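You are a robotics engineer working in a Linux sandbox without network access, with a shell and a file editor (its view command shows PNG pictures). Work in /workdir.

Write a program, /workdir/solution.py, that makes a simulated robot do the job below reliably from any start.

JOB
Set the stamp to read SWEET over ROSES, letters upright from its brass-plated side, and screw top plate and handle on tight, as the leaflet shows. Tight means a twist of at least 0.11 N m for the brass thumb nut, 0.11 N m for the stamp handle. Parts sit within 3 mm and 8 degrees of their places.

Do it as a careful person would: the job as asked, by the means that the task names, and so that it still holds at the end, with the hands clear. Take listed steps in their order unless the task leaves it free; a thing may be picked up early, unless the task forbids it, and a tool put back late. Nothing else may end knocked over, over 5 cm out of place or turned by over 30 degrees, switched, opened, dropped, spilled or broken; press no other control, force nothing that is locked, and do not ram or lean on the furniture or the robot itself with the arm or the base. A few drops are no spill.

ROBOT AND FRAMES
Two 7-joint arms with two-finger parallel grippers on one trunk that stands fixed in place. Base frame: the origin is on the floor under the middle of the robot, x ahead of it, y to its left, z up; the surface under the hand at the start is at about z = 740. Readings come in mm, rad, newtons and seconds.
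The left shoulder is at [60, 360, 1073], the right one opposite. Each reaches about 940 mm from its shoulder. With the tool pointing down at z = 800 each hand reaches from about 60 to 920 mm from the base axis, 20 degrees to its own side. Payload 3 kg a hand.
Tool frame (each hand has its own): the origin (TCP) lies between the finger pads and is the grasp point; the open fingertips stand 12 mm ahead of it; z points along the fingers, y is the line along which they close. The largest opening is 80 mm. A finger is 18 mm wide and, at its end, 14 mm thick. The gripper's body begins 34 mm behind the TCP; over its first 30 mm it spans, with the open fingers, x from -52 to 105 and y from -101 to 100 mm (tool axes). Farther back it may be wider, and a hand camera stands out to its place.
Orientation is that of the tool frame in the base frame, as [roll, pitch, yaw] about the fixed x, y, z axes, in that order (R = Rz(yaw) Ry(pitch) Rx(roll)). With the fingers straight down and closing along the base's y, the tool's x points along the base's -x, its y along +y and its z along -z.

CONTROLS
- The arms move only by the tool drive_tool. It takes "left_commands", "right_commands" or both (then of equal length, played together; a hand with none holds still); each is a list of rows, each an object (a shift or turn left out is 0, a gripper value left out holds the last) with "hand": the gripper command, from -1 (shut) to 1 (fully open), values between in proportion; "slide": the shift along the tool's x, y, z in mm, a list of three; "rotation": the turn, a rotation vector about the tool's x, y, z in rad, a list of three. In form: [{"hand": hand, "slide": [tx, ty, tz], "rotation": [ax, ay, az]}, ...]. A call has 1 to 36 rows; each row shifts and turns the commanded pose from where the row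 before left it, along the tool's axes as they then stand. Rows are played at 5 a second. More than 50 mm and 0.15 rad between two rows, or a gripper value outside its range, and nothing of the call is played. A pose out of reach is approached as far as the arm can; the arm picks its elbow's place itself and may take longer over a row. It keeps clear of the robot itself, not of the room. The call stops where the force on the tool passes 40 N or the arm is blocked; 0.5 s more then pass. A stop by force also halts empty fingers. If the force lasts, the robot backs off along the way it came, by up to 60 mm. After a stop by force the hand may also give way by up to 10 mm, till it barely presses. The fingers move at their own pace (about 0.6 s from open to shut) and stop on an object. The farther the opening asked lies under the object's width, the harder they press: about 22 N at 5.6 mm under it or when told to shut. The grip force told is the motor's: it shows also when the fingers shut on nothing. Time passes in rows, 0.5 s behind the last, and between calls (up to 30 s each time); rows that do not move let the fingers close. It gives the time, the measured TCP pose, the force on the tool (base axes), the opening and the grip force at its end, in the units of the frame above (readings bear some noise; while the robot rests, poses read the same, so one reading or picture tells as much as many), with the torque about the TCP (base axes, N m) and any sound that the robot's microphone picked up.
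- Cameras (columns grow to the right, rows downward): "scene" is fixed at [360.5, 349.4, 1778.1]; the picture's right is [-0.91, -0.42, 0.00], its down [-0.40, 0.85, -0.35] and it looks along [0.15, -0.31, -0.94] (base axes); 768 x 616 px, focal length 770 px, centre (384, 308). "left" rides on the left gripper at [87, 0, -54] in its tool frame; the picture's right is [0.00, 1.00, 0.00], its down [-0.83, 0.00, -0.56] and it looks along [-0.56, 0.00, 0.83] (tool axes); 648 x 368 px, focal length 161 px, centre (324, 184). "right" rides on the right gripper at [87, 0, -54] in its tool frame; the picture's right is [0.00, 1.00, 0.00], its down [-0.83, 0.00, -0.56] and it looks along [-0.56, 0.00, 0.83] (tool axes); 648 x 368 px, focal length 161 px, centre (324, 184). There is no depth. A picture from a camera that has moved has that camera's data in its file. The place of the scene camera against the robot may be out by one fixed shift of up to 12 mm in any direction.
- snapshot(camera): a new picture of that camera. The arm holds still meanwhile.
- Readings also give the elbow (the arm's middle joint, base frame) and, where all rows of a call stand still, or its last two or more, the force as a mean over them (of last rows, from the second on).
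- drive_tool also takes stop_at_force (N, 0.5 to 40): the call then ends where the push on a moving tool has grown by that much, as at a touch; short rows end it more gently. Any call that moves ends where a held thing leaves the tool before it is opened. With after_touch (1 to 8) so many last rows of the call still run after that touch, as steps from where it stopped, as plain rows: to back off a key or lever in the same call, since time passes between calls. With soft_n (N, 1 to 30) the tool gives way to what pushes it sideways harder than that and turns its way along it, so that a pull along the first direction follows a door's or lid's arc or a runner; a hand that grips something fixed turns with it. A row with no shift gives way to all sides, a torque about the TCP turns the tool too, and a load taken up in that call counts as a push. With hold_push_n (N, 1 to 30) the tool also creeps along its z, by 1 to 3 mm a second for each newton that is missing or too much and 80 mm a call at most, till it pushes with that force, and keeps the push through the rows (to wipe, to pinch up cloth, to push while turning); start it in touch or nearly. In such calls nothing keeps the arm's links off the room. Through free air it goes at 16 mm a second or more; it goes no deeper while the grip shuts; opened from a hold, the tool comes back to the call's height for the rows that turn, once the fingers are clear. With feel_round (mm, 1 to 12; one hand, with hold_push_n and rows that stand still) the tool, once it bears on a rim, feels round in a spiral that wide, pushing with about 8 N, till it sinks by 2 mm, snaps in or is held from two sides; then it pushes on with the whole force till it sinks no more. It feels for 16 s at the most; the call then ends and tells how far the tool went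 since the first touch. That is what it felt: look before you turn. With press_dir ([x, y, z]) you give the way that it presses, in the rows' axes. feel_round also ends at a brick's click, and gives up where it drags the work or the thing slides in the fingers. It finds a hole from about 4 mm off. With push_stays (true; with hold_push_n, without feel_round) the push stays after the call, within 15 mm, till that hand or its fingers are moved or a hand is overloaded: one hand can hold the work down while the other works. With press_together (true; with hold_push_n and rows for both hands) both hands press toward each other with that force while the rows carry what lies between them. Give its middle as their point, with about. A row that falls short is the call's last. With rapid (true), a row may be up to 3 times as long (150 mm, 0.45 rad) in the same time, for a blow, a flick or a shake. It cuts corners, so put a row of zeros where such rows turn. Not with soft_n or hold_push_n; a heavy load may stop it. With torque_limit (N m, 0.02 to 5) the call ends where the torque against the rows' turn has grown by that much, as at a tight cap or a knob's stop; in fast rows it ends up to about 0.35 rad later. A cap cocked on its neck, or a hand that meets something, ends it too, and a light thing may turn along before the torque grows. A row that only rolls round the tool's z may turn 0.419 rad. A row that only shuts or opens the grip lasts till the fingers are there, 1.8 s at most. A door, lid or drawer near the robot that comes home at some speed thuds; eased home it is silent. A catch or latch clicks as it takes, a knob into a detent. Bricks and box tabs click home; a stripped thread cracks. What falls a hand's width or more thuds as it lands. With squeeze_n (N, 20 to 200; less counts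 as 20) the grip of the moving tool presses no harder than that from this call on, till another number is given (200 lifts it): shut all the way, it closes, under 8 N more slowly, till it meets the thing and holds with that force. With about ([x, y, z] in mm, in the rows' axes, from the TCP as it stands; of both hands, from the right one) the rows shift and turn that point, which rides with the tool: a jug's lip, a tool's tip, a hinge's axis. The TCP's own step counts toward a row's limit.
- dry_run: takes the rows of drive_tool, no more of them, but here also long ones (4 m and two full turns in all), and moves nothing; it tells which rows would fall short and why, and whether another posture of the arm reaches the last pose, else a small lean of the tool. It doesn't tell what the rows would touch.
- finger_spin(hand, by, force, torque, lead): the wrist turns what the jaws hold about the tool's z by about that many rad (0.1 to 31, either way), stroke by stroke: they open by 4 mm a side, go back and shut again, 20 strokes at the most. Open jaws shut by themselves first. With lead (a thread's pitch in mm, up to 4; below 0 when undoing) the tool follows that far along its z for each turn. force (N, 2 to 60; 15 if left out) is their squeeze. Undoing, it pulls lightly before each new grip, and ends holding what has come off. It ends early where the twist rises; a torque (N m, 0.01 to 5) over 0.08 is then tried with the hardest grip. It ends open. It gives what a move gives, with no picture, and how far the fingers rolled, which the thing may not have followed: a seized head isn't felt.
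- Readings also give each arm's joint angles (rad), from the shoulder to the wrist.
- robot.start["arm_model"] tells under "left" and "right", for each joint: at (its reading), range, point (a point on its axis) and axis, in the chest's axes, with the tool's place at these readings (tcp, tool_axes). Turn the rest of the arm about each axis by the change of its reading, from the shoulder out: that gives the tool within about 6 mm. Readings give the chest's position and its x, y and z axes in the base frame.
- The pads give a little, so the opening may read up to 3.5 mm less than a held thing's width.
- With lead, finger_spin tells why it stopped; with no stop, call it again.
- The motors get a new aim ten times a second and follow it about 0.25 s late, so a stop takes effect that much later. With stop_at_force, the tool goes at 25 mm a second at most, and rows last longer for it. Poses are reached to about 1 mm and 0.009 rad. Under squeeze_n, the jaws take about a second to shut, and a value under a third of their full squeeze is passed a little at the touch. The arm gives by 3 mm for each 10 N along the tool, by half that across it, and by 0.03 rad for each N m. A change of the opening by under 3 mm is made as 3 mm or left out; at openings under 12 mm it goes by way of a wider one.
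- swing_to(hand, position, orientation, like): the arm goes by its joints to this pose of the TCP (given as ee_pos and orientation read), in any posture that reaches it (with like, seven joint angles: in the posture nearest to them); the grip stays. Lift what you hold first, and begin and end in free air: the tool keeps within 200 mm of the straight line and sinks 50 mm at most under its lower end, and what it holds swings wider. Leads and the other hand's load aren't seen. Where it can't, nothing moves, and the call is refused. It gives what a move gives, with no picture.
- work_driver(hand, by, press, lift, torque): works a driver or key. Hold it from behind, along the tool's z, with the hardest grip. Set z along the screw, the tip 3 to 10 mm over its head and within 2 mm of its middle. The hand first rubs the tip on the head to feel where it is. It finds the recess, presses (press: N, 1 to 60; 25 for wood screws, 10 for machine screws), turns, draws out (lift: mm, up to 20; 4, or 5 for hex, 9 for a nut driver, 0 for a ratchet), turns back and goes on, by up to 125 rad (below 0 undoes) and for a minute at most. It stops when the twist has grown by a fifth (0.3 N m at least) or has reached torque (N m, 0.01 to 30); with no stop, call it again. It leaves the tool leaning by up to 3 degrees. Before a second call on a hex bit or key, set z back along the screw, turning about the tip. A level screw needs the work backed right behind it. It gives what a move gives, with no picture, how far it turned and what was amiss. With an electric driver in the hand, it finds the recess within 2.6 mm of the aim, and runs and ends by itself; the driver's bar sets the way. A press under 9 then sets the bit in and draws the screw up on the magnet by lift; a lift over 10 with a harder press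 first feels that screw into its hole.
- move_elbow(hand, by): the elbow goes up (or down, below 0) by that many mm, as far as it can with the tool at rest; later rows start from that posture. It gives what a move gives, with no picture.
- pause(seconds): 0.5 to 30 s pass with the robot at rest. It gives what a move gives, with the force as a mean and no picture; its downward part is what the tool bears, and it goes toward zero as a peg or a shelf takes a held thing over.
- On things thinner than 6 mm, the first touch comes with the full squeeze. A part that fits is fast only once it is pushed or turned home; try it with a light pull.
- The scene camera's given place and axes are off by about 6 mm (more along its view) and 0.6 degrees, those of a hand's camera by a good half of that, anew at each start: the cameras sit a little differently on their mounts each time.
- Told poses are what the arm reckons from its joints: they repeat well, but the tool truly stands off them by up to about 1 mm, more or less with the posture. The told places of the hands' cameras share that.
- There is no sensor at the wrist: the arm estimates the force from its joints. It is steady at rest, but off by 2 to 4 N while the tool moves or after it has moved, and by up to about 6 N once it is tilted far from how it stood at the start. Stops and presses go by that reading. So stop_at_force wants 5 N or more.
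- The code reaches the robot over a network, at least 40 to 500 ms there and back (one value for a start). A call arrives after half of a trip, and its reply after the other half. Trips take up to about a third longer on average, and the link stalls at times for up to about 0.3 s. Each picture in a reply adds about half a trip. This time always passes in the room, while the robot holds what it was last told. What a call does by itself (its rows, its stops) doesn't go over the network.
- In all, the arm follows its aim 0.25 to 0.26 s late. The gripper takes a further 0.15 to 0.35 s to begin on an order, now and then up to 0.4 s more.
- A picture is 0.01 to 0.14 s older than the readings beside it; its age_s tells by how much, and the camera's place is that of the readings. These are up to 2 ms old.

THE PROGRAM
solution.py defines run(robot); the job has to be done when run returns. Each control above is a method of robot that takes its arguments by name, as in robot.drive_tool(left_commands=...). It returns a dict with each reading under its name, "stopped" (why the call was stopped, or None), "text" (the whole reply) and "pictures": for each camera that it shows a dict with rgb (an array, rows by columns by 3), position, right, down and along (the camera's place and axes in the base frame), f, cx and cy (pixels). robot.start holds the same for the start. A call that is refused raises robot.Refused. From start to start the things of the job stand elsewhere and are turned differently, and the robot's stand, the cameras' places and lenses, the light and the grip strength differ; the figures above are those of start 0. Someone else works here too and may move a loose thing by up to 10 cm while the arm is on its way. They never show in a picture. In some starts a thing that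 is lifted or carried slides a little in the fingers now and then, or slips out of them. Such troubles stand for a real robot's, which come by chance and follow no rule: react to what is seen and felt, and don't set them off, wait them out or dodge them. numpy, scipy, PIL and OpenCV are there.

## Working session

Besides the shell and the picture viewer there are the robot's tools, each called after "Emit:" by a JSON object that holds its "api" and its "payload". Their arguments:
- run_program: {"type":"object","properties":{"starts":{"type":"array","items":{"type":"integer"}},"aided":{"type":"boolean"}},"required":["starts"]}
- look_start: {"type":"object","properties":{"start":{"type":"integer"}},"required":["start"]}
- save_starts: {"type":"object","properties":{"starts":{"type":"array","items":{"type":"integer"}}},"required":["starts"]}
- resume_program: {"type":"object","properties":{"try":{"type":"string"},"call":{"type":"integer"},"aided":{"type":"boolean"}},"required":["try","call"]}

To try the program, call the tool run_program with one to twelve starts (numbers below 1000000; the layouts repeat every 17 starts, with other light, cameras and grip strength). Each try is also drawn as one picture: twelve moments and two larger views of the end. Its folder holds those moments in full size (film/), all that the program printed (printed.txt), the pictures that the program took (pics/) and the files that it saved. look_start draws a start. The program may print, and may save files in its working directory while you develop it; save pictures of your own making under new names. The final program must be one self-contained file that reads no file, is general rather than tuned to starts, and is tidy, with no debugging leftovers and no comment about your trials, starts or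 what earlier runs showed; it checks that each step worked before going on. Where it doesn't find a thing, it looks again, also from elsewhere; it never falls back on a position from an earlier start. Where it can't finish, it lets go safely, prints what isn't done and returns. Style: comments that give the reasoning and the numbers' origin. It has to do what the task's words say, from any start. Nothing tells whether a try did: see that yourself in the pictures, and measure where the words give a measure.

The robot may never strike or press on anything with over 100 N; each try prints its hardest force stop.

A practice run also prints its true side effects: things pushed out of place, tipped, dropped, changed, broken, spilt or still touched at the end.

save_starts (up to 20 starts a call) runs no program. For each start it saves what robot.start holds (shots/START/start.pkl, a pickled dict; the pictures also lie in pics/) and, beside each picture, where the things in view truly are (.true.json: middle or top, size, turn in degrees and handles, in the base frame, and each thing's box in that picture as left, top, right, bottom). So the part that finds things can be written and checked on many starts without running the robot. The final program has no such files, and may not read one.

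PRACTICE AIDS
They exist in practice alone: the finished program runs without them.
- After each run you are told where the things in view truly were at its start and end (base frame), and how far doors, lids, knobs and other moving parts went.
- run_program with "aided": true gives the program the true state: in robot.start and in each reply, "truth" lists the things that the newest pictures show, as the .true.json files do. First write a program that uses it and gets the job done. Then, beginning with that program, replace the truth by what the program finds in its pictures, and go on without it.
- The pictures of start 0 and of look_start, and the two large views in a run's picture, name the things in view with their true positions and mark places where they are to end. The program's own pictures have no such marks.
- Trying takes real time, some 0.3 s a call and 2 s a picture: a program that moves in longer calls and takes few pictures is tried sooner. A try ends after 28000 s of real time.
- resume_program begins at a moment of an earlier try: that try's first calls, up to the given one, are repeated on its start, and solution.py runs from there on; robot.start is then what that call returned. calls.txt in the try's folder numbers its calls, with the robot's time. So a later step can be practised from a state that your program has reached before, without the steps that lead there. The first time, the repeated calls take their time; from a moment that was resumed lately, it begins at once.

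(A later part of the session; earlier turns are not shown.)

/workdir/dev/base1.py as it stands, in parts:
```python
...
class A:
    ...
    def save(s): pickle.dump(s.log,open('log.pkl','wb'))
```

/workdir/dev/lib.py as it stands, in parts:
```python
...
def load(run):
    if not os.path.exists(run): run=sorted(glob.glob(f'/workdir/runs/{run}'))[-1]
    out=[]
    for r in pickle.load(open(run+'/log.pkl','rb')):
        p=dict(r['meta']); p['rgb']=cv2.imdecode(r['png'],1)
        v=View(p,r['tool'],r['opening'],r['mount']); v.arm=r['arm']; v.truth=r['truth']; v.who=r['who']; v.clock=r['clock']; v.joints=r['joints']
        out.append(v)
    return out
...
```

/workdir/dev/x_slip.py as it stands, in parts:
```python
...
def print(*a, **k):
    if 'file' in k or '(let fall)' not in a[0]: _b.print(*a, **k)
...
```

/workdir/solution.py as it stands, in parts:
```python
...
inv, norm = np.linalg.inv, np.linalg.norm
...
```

```bash
cd /workdir && cat > dev/ends.py <<'EOF'
import sys, glob, json, numpy as np, cv2
from PIL import Image
runs = sorted(glob.glob(sys.argv[1]))
tiles=[]
for r in runs:
    last = sorted(glob.glob(r+'/film/11_*.png'))[0]
    im = np.array(Image.open(last).convert('RGB'))
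    f = cv2.GaussianBlur(im.astype(np.float32),(0,0),3)
    red = f[...,0]-1.6*f[...,1]
    y,x = np.unravel_index(red.argmax(), red.shape)
    crop = im[max(0,y-40):y+50, max(0,x-75):x+75]
    crop = cv2.resize(crop,(450,270),interpolation=cv2.INTER_CUBIC)
    cv2.putText(crop, r[-4:], (5,22), 0, 0.8, (255,255,0), 2)
    tiles.append(crop)
print(im.shape)
while len(tiles)%3: tiles.append(0*tiles[0])
Image.fromarray(np.vstack([np.hstack(tiles[i:i+3]) for i in range(0,len(tiles),3)])).save('viz/ends.png')
EOF
python3 dev/ends.py 'runs/043_*'
```

```text
(400, 640, 3)
```

View /workdir/viz/ends.png

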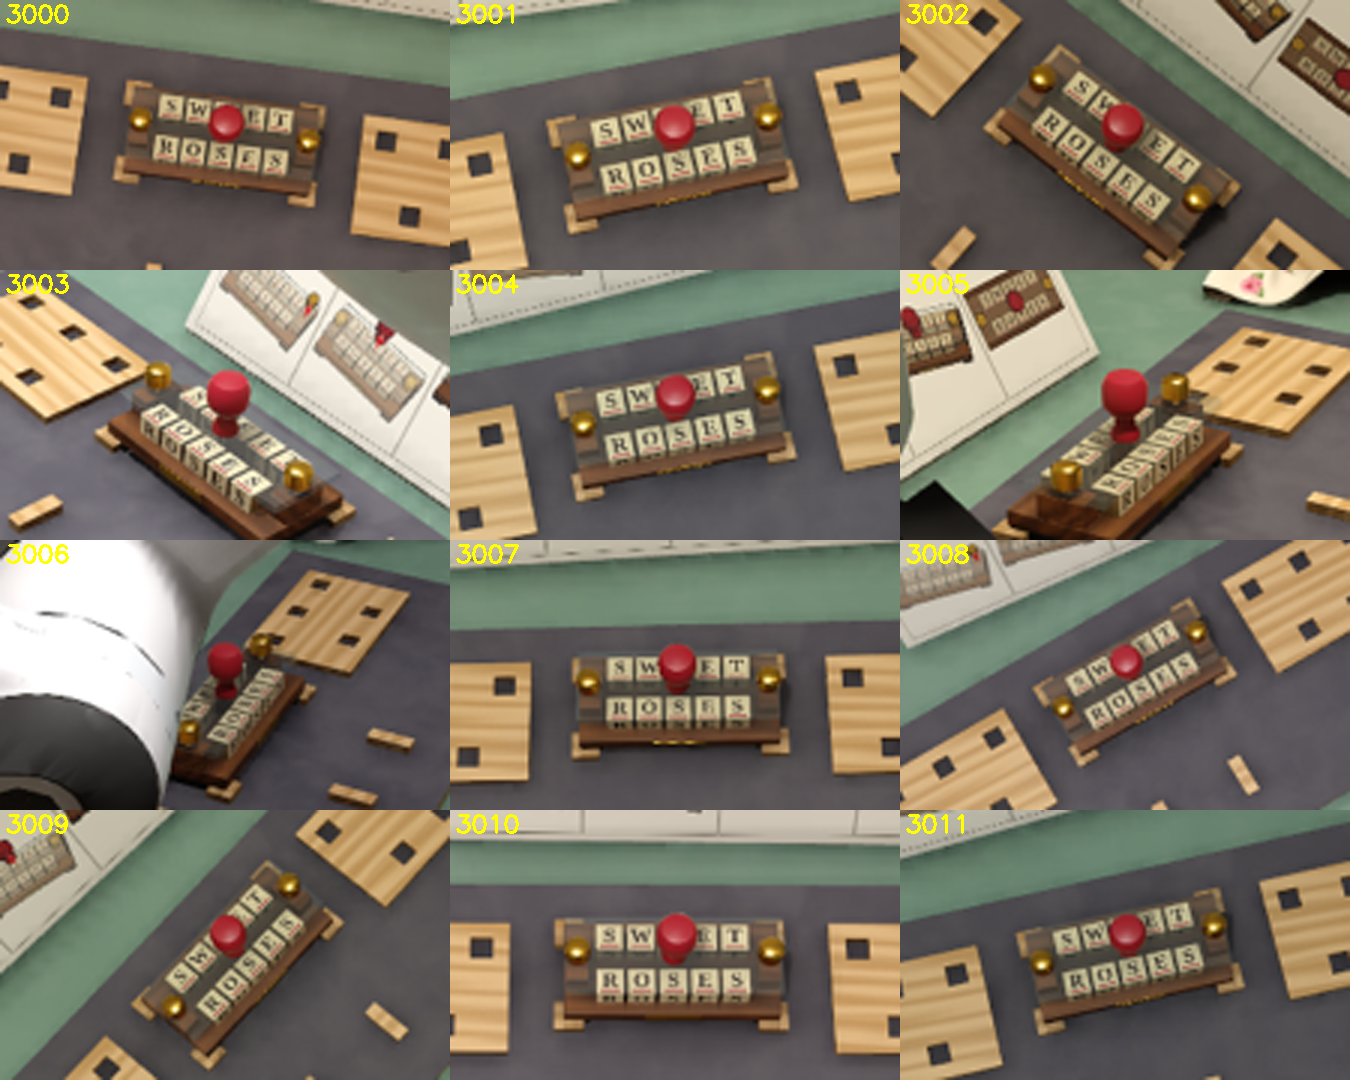

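```bash
cd /workdir && ls runs/043_start3010/pics | grep png | tail -14 | tr '\n' ' '; cat dev/x_probe.py; grep -n finger_spin runs/043_start3010/calls.txt; tail -3 runs/043_start3010/calls.txt
python3 - <<'EOF'
import glob, numpy as np, cv2
from PIL import Image
fs = sorted(glob.glob('runs/043_start3010/pics/*.png'), key=lambda f:int(f.split('/')[-1].split('_')[0]))[-8:]
t=[]
for f in fs:
    im=np.array(Image.open(f).convert('RGB')).copy()
    cv2.putText(im,f.split('/')[-1],(5,20),0,0.6,(255,255,0),2); t.append(im)
Image.fromarray(np.vstack([np.hstack(t[i:i+2]) for i in range(0,8,2)])).save('viz/a.png')
EOF
```

```text
436_left.png 444_left.png 459_left.png 463_left.png 467_left.png 474_left.png 533_right.png 537_right.png 541_right.png 548_right.png 604_left.png 618_right.png 622_right.png 628_right.png import numpy as np
def show(tag, r):
    print(tag, r.get("clock"), (r.get("stopped") or "")[:60], r.get("left_ee_pos"), r.get("left_orientation"), "F", r.get("left_contact_force"), r.get("left_width"), r.get("left_joint angles"), r.get("left_elbow"))
    for t in r.get("truth") or []:
        if any(w in t["name"] for w in ("nut",)): print("   ", t["name"], t["centre"], t["yaw"], t["tilt"])
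def run(robot):
    show("start", robot.start)
    for k in range(3):
        r = robot.drive_tool(left_commands=[{"slide": [0, 0, 1.5]}] * 16, stop_at_force=6); show("down", dict(r, truth=None))
    robot.snapshot(camera="left")
440:440 696.0 s finger_spin
452:452 778.4 s finger_spin
463:463 861.0 s finger_spin
473:473 887.9 s finger_spin
510:510 973.1 s finger_spin
521:521 1050.4 s finger_spin
531:531 1126.7 s finger_spin
541:541 1167.7 s finger_spin
586:586 1276.7 s finger_spin
594:594 1359.4 s finger_spin
602:602 1385.4 s finger_spin
608 1396.5 s drive_tool
609 1397.7 s drive_tool
610 1401.8 s drive_tool
```

View /workdir/viz/a.png

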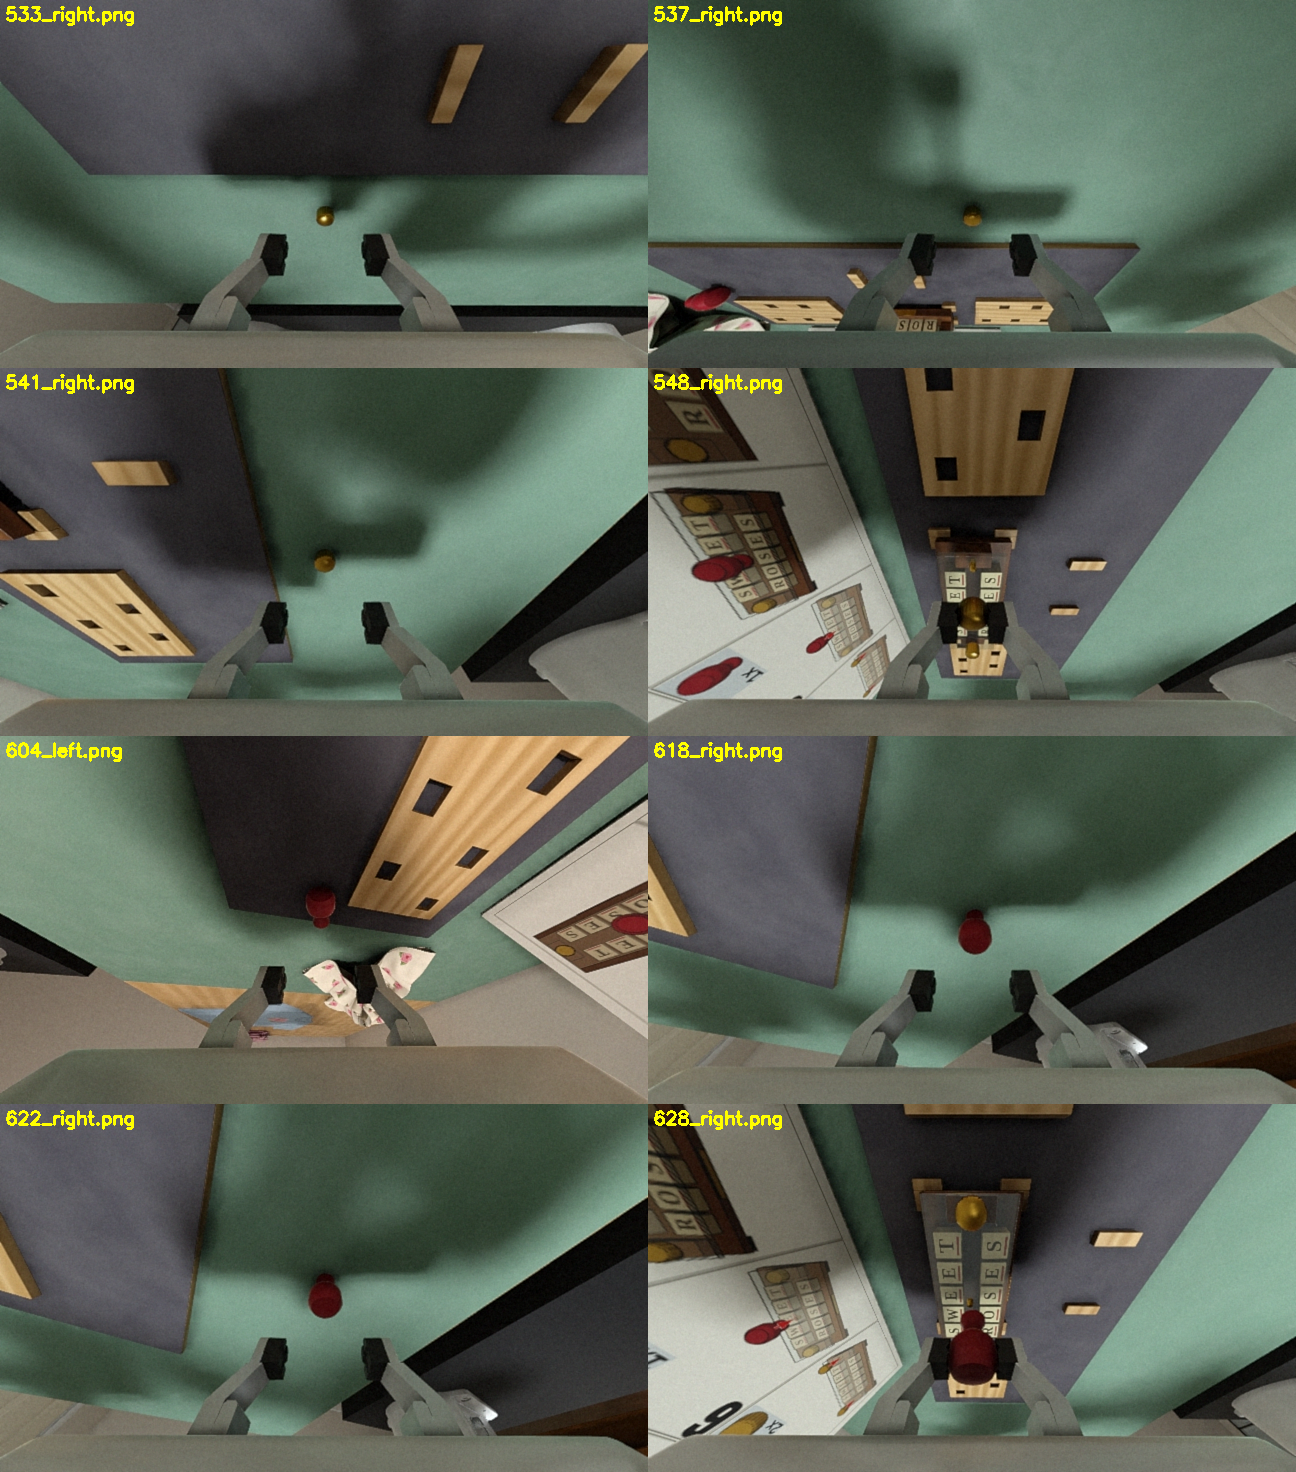

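```bash
cd /workdir && cat > dev/x_twist.py <<'EOF'
import numpy as np
from scipy.spatial.transform import Rotation as R
def run(robot):
    st = dict(robot.start)
    def call(rows, **k):
        st.update(robot.drive_tool(left_commands=rows, **k))
    def goto(p, hand, step=30):
        rot = R.from_euler("xyz", st["left_orientation"]).as_matrix()
        d = rot.T @ (np.array(p, float) - st["left_ee_pos"]); n = int(np.linalg.norm(d) / step) + 1
        call([{"slide": (d / n).tolist(), "hand": hand}] * n)
    def truth():
        t = robot.snapshot(camera="scene").get("truth", []) + robot.snapshot(camera="left").get("truth", [])
        return {(x["name"], round(x["centre"][1] / 30)): (x["centre"], x["yaw"]) for x in t if "nut" in x["name"] or "handle" in x["name"]}
    parts = truth()
    for key, (c, yaw) in sorted(parts.items()):
        nut = "nut" in key[0]
        z, op = (804.7, 34 / 40 - 1) if nut else (823.5, 44 / 40 - 1)
        goto((st["left_ee_pos"][0], st["left_ee_pos"][1], 890), op); goto((c[0], c[1], 890), op); goto((c[0], c[1], 890), op)
        goto((c[0], c[1], z), op, 8); call([{"hand": -1}]); st.update(robot.pause(seconds=1))
        t0 = st["left_wrist_torque"][2]
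        print(key, "gripped", st["left_width"], "yaw", truth().get(key), "t0", t0)
        for way in (1, -1):
            for k in range(14 if way > 0 else 24):
                call([{"rotation": [0, 0, way * 0.015]}, {}, {}])
                t = st["left_wrist_torque"][2] - t0
                print("   ", way, round(st["left_orientation"][2], 3), round(t, 3))
                if way > 0 and abs(t) > 0.125: break
            print("   truth", truth().get(key))
        call([{"hand": op}]); goto((c[0], c[1], 890), op)
        rot = R.from_euler("xyz", st["left_orientation"]).as_matrix()
        back = R.from_matrix(rot.T @ np.diag([-1., 1, -1])).as_rotvec()
        call([{"rotation": (back / 4).tolist()}] * 4)
EOF
cp dev/x_twist.py solution.py
```

```text
(no output)
```

Emit:
{"api": "resume_program", "payload": {"try": "043_start3010", "call": 610, "aided": true}}

```text
start 3010: the program ran to its end; ended at 1543 s after 124 calls; force stops 0; side effects: none; picture: runs/044_start3010/film.png
truly, at the start (base frame, mm): letter block middle [589.0, -111.0, 765.0], turned 165.0 degrees; letter block middle [822.0, 387.0, 756.0], turned -21.0 degrees; letter block middle [745.0, -9.0, 765.0], turned 14.0 degrees; letter block middle [583.0, 215.0, 765.0], turned -16.0 degrees; letter block middle [494.0, 282.0, 765.0], turned 78.0 degrees; letter block middle [521.0, -17.0, 765.0], turned 174.0 degrees; letter block middle [687.0, -13.0, 765.0], turned -170.0 degrees; letter block middle [810.0, 350.0, 756.0], turned 180.0 degrees; letter block middle [641.0, -181.0, 765.0], turned -159.0 degrees; letter block middle [639.0, 450.0, 756.0], turned -105.0 degrees; clear top plate middle [547.0, 90.0, 764.0], turned -90.0 degrees; brass thumb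 nut middle [690.0, 462.0, 747.0], turned 30.0 degrees; brass thumb nut middle [439.0, 200.0, 747.0], turned -4.0 degrees; stamp handle middle [584.0, -173.0, 763.0], turned -166.0 degrees; stamp holder middle [672.0, 90.0, 773.0], turned -90.0 degrees; stamp project board middle [617.0, 90.0, 748.0], turned -90.0 degrees
truly, at the end (base frame, mm): letter block middle [688.0, 135.0, 767.0], turned -89.0 degrees; letter block middle [688.0, 113.0, 767.0], turned -89.0 degrees; letter block middle [655.0, 69.0, 767.0], turned -89.0 degrees; letter block middle [688.0, 91.0, 767.0], turned -89.0 degrees; letter block middle [689.0, 47.0, 767.0], turned -89.0 degrees; letter block middle [654.0, 134.0, 767.0], turned -89.0 degrees; letter block middle [654.0, 112.0, 767.0], turned -89.0 degrees; letter block middle [655.0, 46.0, 767.0], turned -89.0 degrees; letter block middle [689.0, 69.0, 767.0], turned -90.0 degrees; letter block middle [654.0, 90.0, 767.0], turned -89.0 degrees; clear top plate middle [673.0, 90.0, 790.0], turned -89.0 degrees; brass thumb nut middle [671.0, 158.0, 796.0], turned -2.0 degrees; brass thumb nut middle [672.0, 24.0, 796.0], turned -4.0 degrees; stamp handle middle [673.0, 90.0, 810.0], turned 145.0 degrees; stamp holder middle [671.0, 91.0, 773.0], turned -89.0 degrees; stamp project board middle [617.0, 90.0, 748.0], turned -90.0 degrees
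('brass thumb nut', 1) gripped 16.7 yaw ([671.0, 24.0, 796.0], -14.0) t0 0.11
    1 3.126 0.08
    1 3.109 0.11
    1 3.096 0.13
   truth ([671.0, 24.0, 796.0], -17.0)
    -1 3.105 -0.05
    -1 3.122 0.05
    -1 3.138 0.05
    -1 -3.133 0.04
    -1 -3.115 -0.01
    -1 -3.105 -0.03
    -1 -3.088 -0.05
    -1 -3.072 -0.13
    -1 -3.056 -0.09
    -1 -3.047 -0.13
    -1 -3.03 -0.06
    -1 -3.014 -0.13
    -1 -2.999 -0.14
    -1 -2.983 -0.08
    -1 -2.964 -0.09
    -1 -2.953 -0.12
    -1 -2.938 -0.05
    -1 -2.92 -0.09
    -1 -2.91 -0.08
    -1 -2.894 -0.03
    -1 -2.876 -0.04
    -1 -2.866 -0.05
    -1 -2.849 -0.03
    -1 -2.829 -0.05
   truth ([672.0, 24.0, 796.0], -4.0)
('brass thumb nut', 5) gripped 16.7 yaw ([671.0, 157.0, 796.0], -11.0) t0 0.02
    1 3.126 0.13
   truth ([671.0, 157.0, 796.0], -12.0)
    -1 3.136 0.0
    -1 -3.129 0.06
    -1 -3.116 0.0
    -1 -3.098 -0.08
    -1 -3.086 -0.05
    -1 -3.074 -0.06
    -1 -3.06 -0.05
    -1 -3.044 -0.08
    -1 -3.027 -0.05
    -1 -3.01 -0.07
    -1 -3.0 -0.09
    -1 -2.985 -0.13
    -1 -2.965 -0.12
    -1 -2.949 -0.26
    -1 -2.941 -0.24
    -1 -2.925 -0.24
    -1 -2.908 -0.13
    -1 -2.894 -0.16
    -1 -2.876 -0.14
    -1 -2.861 -0.12
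    -1 -2.845 -0.07
    -1 -2.834 -0.04
    -1 -2.819 -0.12
    -1 -2.803 -0.08
   truth ([671.0, 157.0, 796.0], -3.0)
('stamp handle', 3) gripped 27.0 yaw ([672.0, 90.0, 810.0], 126.0) t0 -0.03
    1 3.133 0.21
   truth ([672.0, 90.0, 810.0], 125.0)
    -1 3.138 0.02
    -1 -3.131 -0.07
    -1 -3.121 -0.14
    -1 -3.1 -0.08
    -1 -3.089 -0.08
    -1 -3.077 -0.12
    -1 -3.056 -0.07
    -1 -3.044 -0.13
    -1 -3.023 -0.05
    -1 -3.011 -0.06
    -1 -2.997 -0.04
    -1 -2.981 -0.07
    -1 -2.969 -0.05
    -1 -2.951 -0.12
    -1 -2.937 -0.17
    -1 -2.918 -0.18
    -1 -2.906 -0.21
    -1 -2.89 -0.16
    -1 -2.878 -0.13
    -1 -2.862 -0.1
    -1 -2.841 -0.1
    -1 -2.828 -0.06
    -1 -2.812 -0.03
    -1 -2.798 -0.06
   truth ([672.0, 90.0, 810.0], 145.0)
```

```bash
cd /workdir && cp dev/solution_v31.py solution.py && cmp solution.py runs/043_start3010/solution.py && echo restored
```

```text
restored
```

```bash
cd /workdir && ls runs | awk -F_ '{print $1}' | uniq -c | tr '\n' ' '; ls runs/040_start2025; grep -n -i "spin" runs/040_start2025/trace.txt | cut -c1-420 | head -20; grep -l -i "torque" dev/*.py
```

```text
      1 002       1 003       1 004       1 005       1 006       1 007       1 008       1 009       3 010       6 011      11 012       3 013       2 014       3 015       6 016       1 017      10 018       6 019       6 020       1 021      12 022       8 023       4 024       1 025       6 026       3 027       6 028       8 029       6 030      12 031      12 032      12 033       1 034       1 035       1 036       1 037       1 038       1 039      12 040       1 041       4 042      12 043       1 044 calls.txt
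film
film.png
jobs.pkl
log.pkl
pics
printed.txt
solution.py
trace.txt
134:[461  845.3]      * finger_spin left None ['fingers rolled: 6.283', 'strokes: 3', 'ELBOW [369.1, 292.9, 1155.1]'] [722.3, 6.0, 811.6] 26.8 
136:[471  926.9]      * finger_spin left None ['fingers rolled: 18.85', 'strokes: 7', 'ELBOW [368.1, 288.0, 1156.0]'] [721.7, 7.3, 802.4] 27.8 
138:[481 1010.6]      * finger_spin left the twist at the wrist rose to the torque asked for ['fingers rolled: 12.654', 'strokes: 8', 'ELBOW [343.9, 240.0, 1179.0]'] [722.9, 7.3, 804.5] 27.0 
140:[491 1043.6]      * finger_spin left the twist at the wrist rose to the torque asked for ['fingers rolled: 2.077', 'strokes: 3', 'ELBOW [351.8, 254.0, 1173.9]'] [722.5, 5.9, 805.3] 28.0 
149:[526 1136.1]      * finger_spin right None ['fingers rolled: 6.283', 'strokes: 4', 'ELBOW [344.0, -307.9, 1226.2]'] [722.5, -127.2, 807.6] 26.5 
151:[536 1212.7]      * finger_spin right None ['fingers rolled: 18.5', 'strokes: 7', 'ELBOW [316.8, -222.1, 1221.1]'] [722.8, -127.3, 801.8] 26.8 
153:[546 1290.7]      * finger_spin right the twist at the wrist rose to the torque asked for ['fingers rolled: 13.387', 'strokes: 7', 'ELBOW [333.1, -272.1, 1228.9]'] [721.6, -127.1, 803.9] 28.8 
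155:[556 1319.2]      * finger_spin right the twist at the wrist rose to the torque asked for ['fingers rolled: 0.209', 'strokes: 2', 'ELBOW [338.0, -288.1, 1228.3]'] [721.9, -127.6, 805.8] 28.0 
168:[596 1423.5]      * finger_spin left None ['fingers rolled: 6.283', 'strokes: 4', 'ELBOW [340.9, 208.1, 1140.1]'] [722.3, -60.3, 829.3] 41.5 
170:[604 1499.2]      * finger_spin left the twist at the wrist rose to the torque asked for ['fingers rolled: 14.172', 'strokes: 7', 'ELBOW [349.0, 218.9, 1130.0]'] [722.7, -60.0, 821.8] 41.8 
172:[612 1528.8]      * finger_spin left the twist at the wrist rose to the torque asked for ['fingers rolled: 0.227', 'strokes: 2', 'ELBOW [342.1, 206.7, 1134.0]'] [722.5, -59.9, 824.9] 41.5 
dev/base1.py
dev/e5.py
dev/e6.py
dev/solution_v27.py
dev/solution_v29.py
dev/solution_v30.py
dev/solution_v31.py
dev/x_twist.py
```

```bash
cd /workdir && cat dev/hooks.py; python3 - <<'EOF'
import pickle
L = pickle.load(open('runs/040_start2025/log.pkl','rb'))
print(type(L), len(L))
n=0
for e in L:
    s=str(e)
    if 'finger_spin' in s[:200]:
        print(s[:1800]); n+=1
        if n>3: break
EOF
```

```text
# ---- development hooks ----
import pickle as _pickle, traceback as _tb, time as _time
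np.set_printoptions(suppress=True, precision=2, linewidth=200)
_LOG = []
_TR = open("trace.txt", "w")
_N = [0]
_STATE = {}
def _p(*a):
    print(f"[{_N[0]:3d} {_STATE.get('clock', 0):6.1f}]", *a, file=_TR, flush=True)
_look0 = Arm.look
def _look(self):
    view = _look0(self)
    reply = _STATE['reply']; picture = reply["pictures"][self.name]
    meta = {k: v for k, v in picture.items() if k != "rgb"}; meta['position'] = self.levelled(meta['position'])
    _LOG.append(dict(arm=self.name, meta=meta, png=cv2.imencode(".png", picture["rgb"])[1], tool=self.tool, opening=self.opening,
                     mount=np.array(self.mount), truth=reply.get("truth"), clock=self.readings["clock"], call=_N[0],
                     who=[f.name for f in _tb.extract_stack()[-8:-1]], joints=self.readings[self.name + "_joint angles"]))
    return view
Arm.look = _look
class _Robot:
    def __init__(s, r): s._r = r; s.start = r.start; s.Refused = r.Refused
    def __getattr__(s, n):
        f = getattr(s._r, n)
        def g(**kw):
            _N[0] += 1
            out = _STATE['reply'] = f(**kw)
            _STATE['clock'] = out.get('clock', _STATE.get('clock', 0))
            extra = [l for l in out['text'].split('\n') if l and not l.startswith(('left', 'right', 'chest', 'clock', 'stopped', 'stops so far'))] if n != 'snapshot' else []
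            h = kw.get('hand') or ('left' if 'left_commands' in kw else 'right')
            if n in ('finger_spin', 'move_elbow') or n != 'snapshot' and out[h + '_elbow'][2] < 1100: extra.append(f"ELBOW {out[h + '_elbow']}")
            if n in ('finger_spin', 'swing_to') or extra or (out.get('stopped') and 'as much as was asked' not in out['stopped']):
                _p('     *', n, h, out.get('stopped'), extra, out[h + '_ee_pos'], out[h + '_width'], out[h + '_joint angles'][:3] if n == 'swing_to' else '')
            return out
        return g
def _truth(point):
    T = [t for t in (_LOG[-1]['truth'] or []) if 'centre' in t and t['name'] not in ('stamp holder', 'stamp project board')]
    if not T: return ''
    t = min(T, key=lambda t: np.linalg.norm(np.subtract(t['centre'], point)))
    return f"T:{t['name'][-5:]} {np.subtract(t['centre'], point)} tilt {t.get('tilt')}"
def _ang(t): return np.array(tool_angles(t))
def _wrap(owner, name, after=None, before=None):
    f = owner[name] if isinstance(owner, dict) else getattr(owner, name)
    def g(*a, **k):
        if before: before(*a, **k)
        try:
            out = f(*a, **k)
        except Mishap as e:
            if not getattr(e, 'told', 0): _p('!!! MISHAP in', name, e); e.told = 1
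            raise
        if after: after(out, *a, **k)
        return out
    if isinstance(owner, dict): owner[name] = g
    else: setattr(owner, name, g)
def _caller(): return [f.name for f in _tb.extract_stack() if f.name not in ('g', '<lambda>', '_caller', '_feel', '_face', '_outl')][-1]
G = globals()
_wrap(Job, 'survey', lambda o, j: _p('survey', j.kit[:3, 3], [(p.letter or p.kind.name[:5]) + ('' if p.tilt < .05 else f'~{p.tilt:.1f}') + str(np.round(p.middle[:2]).astype(int)) for p in j.loose], [a.mount[:3] for a in j.arms]))
def _save(j, s):
    _p('== ', s.name, s.letter or '')
    _STATE.setdefault('jobs', {})[_N[0]] = dict(kit=j.kit, holder=j.holder, leaflet=[(b.low, b.high, b.pose) for b in j.leaflet], heaps=j.heaps,
        loose=[(p.kind.name, p.pose, p.letter) for p in j.loose], done=len(j.done), mounts=[a.mount for a in j.arms], zeros=[a.zero for a in j.arms])
_wrap(Job, 'do', before=_save)
_wrap(Job, 'choose', lambda o, j, s, n: _p('  plan', 'seat' if o[2] else 'SHIFT', o[0].letter, np.round(o[0].middle), f'tilt {o[0].tilt:.1f}', o[1].arm.name, f'cost {o[1].cost:.1f}', _ang(o[1].grip.tool), '>', _ang(o[1].release), np.round(o[1].release[:2, 3]), o[1].grip.width, o[1].grip.opening))
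_wrap(G, 'recognise', lambda o, v, k, p: _p(f'  recog #{len(_LOG) - 1}', None if o is None else (o.letter, round(o.score, 2), o.middle - p.middle, round(o.tilt, 1), round(np.degrees(np.arctan2(*o.pose[1::-1, 2])))), len(v), f'dz {v[-1].lifted:.2f}', _truth((o or p).middle)))
_wrap(Job, 'pick', lambda o, j, p, pl: _p('  picked w', pl.arm.opening, 'miss', (inv(pl.arm.tool) @ pl.grip.tool)[:3, 3]))
_wrap(Job, 'measure_holder', lambda o, j, v, p=(): _p(f'  holder #{len(_LOG) - 1}', j.kit[:2, 3], f'{yaw_of(j.kit) * 1000:.1f}', j.holder[:2, 3], f'{yaw_of(j.holder) * 1000:.1f}', f'dz {v.tool[2, 3] - _LOG[-1]["tool"][2, 3]:.2f}'))
def _face(o, v, poses, *a):
    if _caller() in ('aim', 'verify'): _p('  face', _caller(), round(o.score, 2), 'tool-frame shift', v[0].tool[:3, :3].T @ (o.pose - poses[0])[:3, 3], _truth(o.middle))
_wrap(G, 'match_face', _face)
def _outl(o, v, kind, poses, *a):
    if _caller() in ('aim', 'verify'): _p('  outline', _caller(), round(o[0].score, 2), (o[0].pose - poses[0])[:3, 3], _truth(o[0].middle))
_wrap(G, 'match_outline', _outl)
_wrap(Job, 'insert', before=lambda j, a, k, h, s: _STATE.update(home=h))
def _feel(o, arm, goal, *a, **k):
    if _caller() == 'insert': _p('    peck', (goal - _STATE['home'])[:2, 3], '->', (arm.tool - _STATE['home'])[:3, 3], o, arm.readings[arm.name + '_contact_force'])
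    elif _caller() == 'touch': pass
    elif o: _p('    touch in', _caller(), (arm.tool - goal)[:3, 3], arm.readings[arm.name + '_contact_force'])
_wrap(Arm, 'feel', _feel)
_wrap(Job, 'touch', lambda o, j, a, *r: _p('    gap', a.name, o and round(o, 2)))
for _n in ('put_down', 'aim', 'screw', 'verify', 'confirm', 'cross'): _wrap(Job, _n)
_run = job if "job" in globals() else run
def run(robot):
    try:
        _run(_Robot(robot))
    finally:
        _pickle.dump(_LOG, open("log.pkl", "wb")); _pickle.dump(_STATE.get('jobs'), open("jobs.pkl", "wb"))
<class 'list'> 104
```

```bash
cd /workdir && cat > dev/x_twist2.py <<'EOF'
import numpy as np
from scipy.spatial.transform import Rotation as R
def run(robot):
    st = dict(robot.start)
    def call(rows, **k):
        st.update(robot.drive_tool(left_commands=rows, **k))
    def goto(p, hand, step=30):
        rot = R.from_euler("xyz", st["left_orientation"]).as_matrix()
        d = rot.T @ (np.array(p, float) - st["left_ee_pos"]); n = int(np.linalg.norm(d) / step) + 1
        call([{"slide": (d / n).tolist(), "hand": hand}] * n)
    def truth(cams=("left",)):
        t = [x for c in cams for x in robot.snapshot(camera=c).get("truth", [])]
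        return {(x["name"][-5:], round(x["centre"][1] / 30)): (x["centre"], x["yaw"]) for x in t if any(w in x["name"] for w in ("nut", "handle", "plate"))}
    def read(n=5):
        ts = [robot.pause(seconds=0.5) for _ in range(n)]
        z = [t["left_wrist_torque"][2] for t in ts]
        return f"yaw {np.degrees(st['left_orientation'][2]) % 360 - 180:6.1f} T {np.mean(z):6.3f} sd {np.std(z):.3f} F {np.round(np.mean([t['left_contact_force'] for t in ts], 0), 1)}"
    parts = truth(("scene", "left"))
    key = ("b nut", 1); c = parts[key][0]; z, op = 804.7, 34 / 40 - 1
    goto((st["left_ee_pos"][0], st["left_ee_pos"][1], 890), op); goto((c[0], c[1], 890), op); goto((c[0], c[1], 890), op)
    goto((c[0], c[1], z), op, 8)
    print("free", read())
    for way in (1, 1, 1, 1, -1, -1, -1, -1):
        call([{"rotation": [0, 0, way * 0.015]}, {}, {}]); print("free", way, read())
    call([{"hand": -1}]); print("grip", read(), truth().get(key))
    for way in [1] * 9 + [-1] * 26:
        call([{"rotation": [0, 0, way * 0.017]}, {}, {}]); t = truth()
        print(way, read(), t.get(key, (0, 0))[1], [v[1] for k, v in t.items() if k[0] == "plate"])
    call([{"hand": op}]); print("open", read())
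EOF
cp dev/x_twist2.py solution.py
```

```text
(no output)
```

Emit:
{"api": "resume_program", "payload": {"try": "043_start3010", "call": 610, "aided": true}}

```text
start 3010: the program ran to its end; ended at 1731 s after 317 calls; force stops 0; side effects: none; picture: runs/045_start3010/film.png
truly, at the start (base frame, mm): letter block middle [589.0, -111.0, 765.0], turned 165.0 degrees; letter block middle [822.0, 387.0, 756.0], turned -21.0 degrees; letter block middle [745.0, -9.0, 765.0], turned 14.0 degrees; letter block middle [583.0, 215.0, 765.0], turned -16.0 degrees; letter block middle [494.0, 282.0, 765.0], turned 78.0 degrees; letter block middle [521.0, -17.0, 765.0], turned 174.0 degrees; letter block middle [687.0, -13.0, 765.0], turned -170.0 degrees; letter block middle [810.0, 350.0, 756.0], turned 180.0 degrees; letter block middle [641.0, -181.0, 765.0], turned -159.0 degrees; letter block middle [639.0, 450.0, 756.0], turned -105.0 degrees; clear top plate middle [547.0, 90.0, 764.0], turned -90.0 degrees; brass thumb nut middle [690.0, 462.0, 747.0], turned 30.0 degrees; brass thumb nut middle [439.0, 200.0, 747.0], turned -4.0 degrees; stamp handle middle [584.0, -173.0, 763.0], turned -166.0 degrees; stamp holder middle [672.0, 90.0, 773.0], turned -90.0 degrees; stamp project board middle [617.0, 90.0, 748.0], turned -90.0 degrees
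truly, at the end (base frame, mm): letter block middle [688.0, 135.0, 767.0], turned -90.0 degrees; letter block middle [688.0, 113.0, 767.0], turned -90.0 degrees; letter block middle [654.0, 68.0, 767.0], turned -89.0 degrees; letter block middle [688.0, 91.0, 767.0], turned -90.0 degrees; letter block middle [688.0, 47.0, 767.0], turned -90.0 degrees; letter block middle [654.0, 134.0, 767.0], turned -90.0 degrees; letter block middle [654.0, 112.0, 767.0], turned -90.0 degrees; letter block middle [655.0, 46.0, 767.0], turned -89.0 degrees; letter block middle [688.0, 69.0, 767.0], turned -90.0 degrees; letter block middle [654.0, 90.0, 767.0], turned -89.0 degrees; clear top plate middle [672.0, 90.0, 790.0], turned -90.0 degrees; brass thumb nut middle [671.0, 157.0, 796.0], turned -10.0 degrees; brass thumb nut middle [672.0, 23.0, 796.0], turned -7.0 degrees; stamp handle middle [672.0, 90.0, 810.0], turned 126.0 degrees; stamp holder middle [671.0, 90.0, 773.0], turned -90.0 degrees; stamp project board middle [617.0, 90.0, 748.0], turned -90.0 degrees
   -1.0 T  0.106 sd 0.005 F [-0.4  0.5  0.2]
free -1 yaw   -0.1 T  0.132 sd 0.004 F [-0.1  0.3  0.2]
grip yaw   -0.1 T  0.148 sd 0.007 F [-0.2 -0.   0.1] ([671.0, 23.0, 796.0], -14.0)
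1 yaw   -0.9 T  0.088 sd 0.025 F [-0.9  0.6 -0.1] -15.0 [-91.0]
1 yaw   -1.8 T  0.072 sd 0.015 F [-1.2  0.3 -1. ] -16.0 [-91.0]
1 yaw   -2.7 T  0.070 sd 0.011 F [-0.2 -0.  -1.7] -17.0 [-91.0]
1 yaw   -3.7 T  0.068 sd 0.028 F [ 0.3 -0.8 -1.2] -18.0 [-91.0]
1 yaw   -4.7 T  0.034 sd 0.024 F [ 0.5 -0.  -0.8] -19.0 [-91.0]
1 yaw   -5.6 T  0.022 sd 0.025 F [ 0.2 -0.  -1.4] -20.0 [-91.0]
1 yaw   -6.5 T  0.056 sd 0.005 F [-0.5 -0.8 -1. ] -20.0 [-91.0]
1 yaw   -7.6 T -0.002 sd 0.007 F [-0.6 -1.  -1. ] -21.0 [-91.0]
1 yaw   -8.5 T  0.034 sd 0.043 F [-0.6 -0.8 -0.5] -21.0 [-91.0]
-1 yaw   -8.3 T -0.052 sd 0.012 F [-0.2  0.  -0.3] -22.0 [-91.0]
-1 yaw   -7.2 T -0.072 sd 0.007 F [ 0.4 -0.7 -0.4] -21.0 [-91.0]
-1 yaw   -6.2 T -0.034 sd 0.005 F [-0.1 -0.6 -0.2] -21.0 [-91.0]
-1 yaw   -5.2 T -0.026 sd 0.005 F [ 0.8 -0.3 -0.8] -21.0 [-91.0]
-1 yaw   -4.2 T -0.088 sd 0.016 F [ 0.4 -0.6 -0.8] -21.0 [-91.0]
-1 yaw   -3.2 T -0.064 sd 0.014 F [ 0.   0.2 -1.3] -21.0 [-91.0]
-1 yaw   -2.3 T -0.098 sd 0.015 F [ 0.4  0.1 -1.6] -21.0 [-90.0]
-1 yaw   -1.3 T -0.092 sd 0.012 F [-0.3  0.5 -1.3] -21.0 [-90.0]
-1 yaw   -0.3 T -0.096 sd 0.020 F [-0.1  0.4 -0.5] -20.0 [-90.0]
-1 yaw    0.7 T -0.068 sd 0.019 F [-0.6  0.9  0.3] -20.0 [-90.0]
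-1 yaw    1.6 T -0.078 sd 0.017 F [-1.1  0.5 -1. ] -19.0 [-90.0]
-1 yaw    2.6 T -0.094 sd 0.008 F [-1.   0.1 -1.3] -19.0 [-90.0]
-1 yaw    3.5 T -0.118 sd 0.019 F [-0.7 -0.4 -1.3] -19.0 [-90.0]
-1 yaw    4.5 T -0.140 sd 0.013 F [-0.2 -0.3 -2.3] -18.0 [-90.0]
-1 yaw    5.4 T -0.126 sd 0.015 F [ 0.  -0.2 -1.9] -17.0 [-90.0]
-1 yaw    6.4 T -0.082 sd 0.004 F [-0.7 -0.3 -1.7] -17.0 [-90.0]
-1 yaw    7.4 T -0.050 sd 0.013 F [-0.3 -0.2 -1.8] -16.0 [-90.0]
-1 yaw    8.4 T -0.062 sd 0.010 F [ 0.7 -0.1 -1.8] -15.0 [-90.0]
-1 yaw    9.3 T -0.032 sd 0.004 F [ 1.2 -0.6 -1. ] -14.0 [-90.0]
-1 yaw   10.3 T -0.012 sd 0.007 F [ 1.  -1.5 -0.7] -13.0 [-90.0]
-1 yaw   11.3 T  0.034 sd 0.005 F [ 1.5 -2.   0.3] -12.0 [-90.0]
-1 yaw   12.2 T -0.020 sd 0.006 F [ 1.6 -1.  -0.2] -11.0 [-90.0]
-1 yaw   13.2 T -0.016 sd 0.010 F [ 1.7 -1.  -0.1] -10.0 [-90.0]
-1 yaw   14.3 T  0.002 sd 0.010 F [ 0.8 -1.6  0.4] -9.0 [-90.0]
-1 yaw   15.3 T -0.012 sd 0.007 F [ 0.1 -1.8 -0.6] -8.0 [-90.0]
-1 yaw   16.2 T -0.028 sd 0.007 F [ 1.4 -0.7  0.6] -7.0 [-90.0]
open yaw   16.3 T -0.006 sd 0.005 F [ 1.3 -0.6  0.7]
```

```bash
cd /workdir && cp dev/solution_v31.py solution.py && echo restored; cat dev/e5.py | head -60
```

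```text
restored
def run(robot):
    l=A(robot,'left'); l.go([422,500,1050],DOWN)
    a=A(robot,'right'); a.r=l.r
    def tr(name,near):
        t=[x for x in a.snap('t').get('truth',[]) if name in x['name']]
        x=min(t,key=lambda x:np.linalg.norm(np.array(x['centre'])-near)); print('  truth',x['centre'],x['yaw'],x['tilt'],x['foot_top_z']); return np.array(x['centre'])+[.3,.3,0]
    B=np.array([547.3,40.3,763]); R=TR(np.pi/2)
    a.go(B+[0,0,90],R,w=76); a.go(B+[0,0,30],R)
    a.go(B,R,step=10); a.fine(B,R,2)
    a.grip(0); a.go(B+[0,0,70],R,step=20)
    P=np.array([672.3,40.3,789.])
    a.go(P+[0,0,40],R); a.go(P+[0,0,16],R,step=10); a.fine(P+[0,0,16],R)
    a.go(P-[0,0,3],R,step=2,stop_at_force=6); a.show('down',P,R)
    a.grip(72); a.go(P+[0,0,70],R)
    N=np.array([470.3,-57.7,754.]); R=TR(0)
    a.go(N+[0,0,90],R,w=36); a.go(N+[0,0,50],R); N=tr('nut',N)+[0,0,7]; a.go(N+[0,0,50],R)
    a.go(N+[0,0,20],R); a.snap('nut'); a.go(N,R,step=10); a.fine(N,R,2); a.snap('nut'); a.grip(0); a.go(N+[0,0,90],R,step=20); a.snap('nutheld')
    P=np.array([672.3,40.3-67,801.])
    a.go(P+[0,0,40],R); a.go(P+[0,0,14],R,step=10); a.fine(P+[0,0,14],R); a.snap('hover'); a.show('hover',P,R)
    a.go(P,R,step=1.5,stop_at_force=6); a.show('down',P,R); tr('nut',P)
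    for i in range(6):
        a.r=robot.finger_spin(hand='right',by=31,lead=0.8,torque=0.16); a.show('spin',P,R); tr('nut',P)
        if a.r['stopped']: break
    a.go(P+[0,0,60],a.R); a.go(P+[0,0,60],DOWN); a.snap('done')
    H=np.array([698.,-237,762]); R=TR(np.radians(20))
    a.go(H+[0,0,90],R,w=44); H=tr('handle',H); e=np.array([np.cos(.35),np.sin(.35),0]); G=H+e*7+[0,0,8]
    a.go(G+[0,0,40],R); a.snap('handle'); a.go(G,R,step=10); a.grip(0); a.go(G+[0,0,90],R,step=20); a.snap('hheld')
    S=np.array([400,0,761.]); R=TR(np.pi/2)
    a.go(S+[0,0,90],R); a.go(S+[0,0,10],R); a.go(S-[0,0,1],R,step=2,stop_at_force=6); a.show('laid'); a.grip(44); a.go(S+[0,0,60],R); tr('handle',S)
    a.go(S+[0,0,60],TR(0)); a.snap('handle'); a.go(S+[20,0,30],TR(0)); a.snap('handle'); a.go(S+[0,0,60],TR(0))
    R=TR(-np.pi/2,-.52); a.go(S+[0,0,60],R); a.snap('handle'); a.go(S+[0,0,-4],R,step=8); a.show('tilted'); a.grip(0); a.go(S+[0,0,60],R,step=20); a.snap('hheld')
    R=TR(-np.pi/2,-.52+np.radians(79)); a.go(S+[0,0,60],R); a.go(S+[0,0,22],R,step=15); a.go(S+[0,0,3],R,step=1.5,stop_at_force=6); a.show('stood'); print(a.r['right_joint angles'])
    a.grip(50); a.go(S+[0,0,70],R,step=15); H=tr('handle',S); R=TR(0); a.go(S+[0,0,70],R); a.snap('stand'); a.go(S+[40,0,60],TR(0,-.4));a.snap('stand')
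    G=np.r_[H[:2],773.]; a.go(G+[0,0,40],R); a.go(G,R,step=10); a.fine(G,R,2); a.snap('stand'); a.grip(0); a.go(G+[0,0,100],R,step=20); a.snap('hheld')
    P=np.array([672.3,40.6,787+33.])
    a.go(P+[0,0,40],R); a.go(P+[0,0,16],R,step=10); a.fine(P+[0,0,16],R); a.snap('hover'); a.show('hover',P,R)
    a.go(P,R,step=1.5,stop_at_force=6); a.show('down',P,R); tr('handle',P)
    for i in range(6):
        a.r=robot.finger_spin(hand='right',by=31,lead=0.8,torque=0.16); a.show('spin',P,R); tr('handle',P)
        if a.r['stopped']: break
    a.go(P+[0,0,60],a.R); a.go(P+[-50,0,30],DOWN); a.snap('done')
    a.save()
```

```bash
cd /workdir && head -12 runs/045_start3010/printed.txt; for r in 006 007 008 009; do echo == $r; ls runs/${r}_*; grep -i -n "spin\|torque" runs/${r}_*/printed.txt | cut -c1-330 | head -14; done; cat dev/e6.py | head -50
```

```text
free yaw   -0.2 T  0.070 sd 0.000 F [ 1.3  0.3 -0.9]
free 1 yaw   -1.1 T  0.120 sd 0.006 F [ 0.7  0.6 -1.6]
free 1 yaw   -2.0 T  0.118 sd 0.004 F [-0.2  0.7 -0.5]
free 1 yaw   -2.8 T  0.116 sd 0.008 F [ 0.2  1.  -0.8]
free 1 yaw   -3.7 T  0.030 sd 0.006 F [ 0.   1.6 -1.5]
free -1 yaw   -2.7 T  0.028 sd 0.004 F [-0.4  0.3 -0.3]
free -1 yaw   -1.9 T  0.048 sd 0.004 F [-0.4  0.   0.1]
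free -1 yaw   -1.0 T  0.106 sd 0.005 F [-0.4  0.5  0.2]
free -1 yaw   -0.1 T  0.132 sd 0.004 F [-0.1  0.3  0.2]
grip yaw   -0.1 T  0.148 sd 0.007 F [-0.2 -0.   0.1] ([671.0, 23.0, 796.0], -14.0)
1 yaw   -0.9 T  0.088 sd 0.025 F [-0.9  0.6 -0.1] -15.0 [-91.0]
1 yaw   -1.8 T  0.072 sd 0.015 F [-1.2  0.3 -1. ] -16.0 [-91.0]
== 006
calls.txt
film
film.png
log.pkl
pics
printed.txt
solution.py
10:spin [-0.2 -0.1  6.7] [-3.59  2.    1.6 ] F [0.6, -0.4, 0.7] T [-0.06, 0.23, 0.03] w 0.0 17.5 t 47.7 the jaws are shut, and hold nothing ['fingers rolled: 0.0', 'strokes: 0']
17:left_wrist_torque: [-0.29, -0.02, 0.18]
26:right_wrist_torque: [-0.06, 0.23, 0.03]
== 007
calls.txt
film
film.png
log.pkl
pics
printed.txt
solution.py
9:spin [-0.1 -1.1  4.1] [   13.85     3.4  -1579.61] F [3.1, -1.0, 1.4] T [0.05, 0.42, 0.03] w 28.0 0.1 t 108.4 None ['fingers rolled: 17.279', 'strokes: 7']
26:spin [-0.3 -0.2 -2.5] [   2.85   10.66 1565.56] F [1.9, -2.5, 2.4] T [0.21, 0.31, 0.06] w 15.7 22.1 t 206.5 the grip shut on nothing ['stops so far: 1, the hardest at 40 N', 'fingers rolled: 1.571', 'strokes: 2']
== 008
calls.txt
film
film.png
log.pkl
pics
printed.txt
solution.py
9:spin [-0.6 -0.5  6.7] [   13.92     8.07 -1588.59] F [3.0, -0.8, 1.9] T [0.01, 0.32, -0.06] w 28.0 0.1 t 108.9 None ['fingers rolled: 17.279', 'strokes: 7']
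11:spin [-0.9 -1.3  4.9] [   13.79    -6.12 -1591.6 ] F [-0.7, 0.7, 2.7] T [-0.1, 0.01, 0.08] w 27.7 0.0 t 178.2 None ['fingers rolled: 18.85', 'strokes: 7']
13:spin [-0.3 -0.4  5.4] [  3.62  -8.48 455.6 ] F [2.7, -1.9, 2.1] T [0.07, 0.43, 0.0] w 26.6 0.0 t 202.3 the twist at the wrist rose to the torque asked for ['fingers rolled: 2.059', 'strokes: 3']
30:spin [-0.8 -0.4  7.7] [    2.82    -2.83 -1575.59] F [-0.2, -2.5, 0.5] T [0.28, 0.19, -0.07] w 41.4 0.2 t 335.5 None ['fingers rolled: 17.279', 'strokes: 7']
32:spin [-0.2 -0.7  7.7] [  -8.22   -5.5  1637.59] F [-0.1, -1.1, 2.3] T [0.08, 0.05, -0.03] w 41.4 0.0 t 368.1 the twist at the wrist rose to the torque asked for ['fingers rolled: 3.037', 'strokes: 4']
== 009
calls.txt
film
film.png
pics
printed.txt
solution.py
2:0.16 the twist at the wrist rose to the torque asked for 2.147 4 411.9 []
21:0.16 the twist at the wrist rose to the torque asked for 0.035 2 530.0 []
24:0.22 the twist at the wrist rose to the torque asked for 0.035 2 543.4 []
27:0.3 the twist at the wrist rose to the torque asked for 0.524 2 558.6 []
def run(robot):
    a=A(robot,'right')
    def tr(name,near):
        t=[x for x in a.snap('t').get('truth',[]) if name in x['name']]
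        x=min(t,key=lambda x:np.linalg.norm(np.array(x['centre'])-near)); print('  truth',name,x['centre'],x['yaw'],x['tilt'],x['foot_top_z']); return np.array(x['centre'])+[.3,.3,0]
    for name,P,w in (('nut',np.array([672.6,-26.9,804.]),30),('handle',np.array([672.3,39.6,824.]),44)):
        a.go(np.r_[a.p[:2],870],a.R); a.go(np.r_[P[:2],870],DOWN,w=w); a.go(P,DOWN,step=10); tr(name,P)
        for tq in (.16,.22,.3,.4,.6,1.):
            a.r=robot.finger_spin(hand='right',by=3,lead=0.8,torque=tq); print(tq,a.r['stopped'],a.r['fingers rolled'],a.r['strokes'],a.r['clock'],[k for k in a.r if 'sound' in k or 'heard' in k]); tr(name,P); tr('holder',P)
            a.go(P,DOWN)
```

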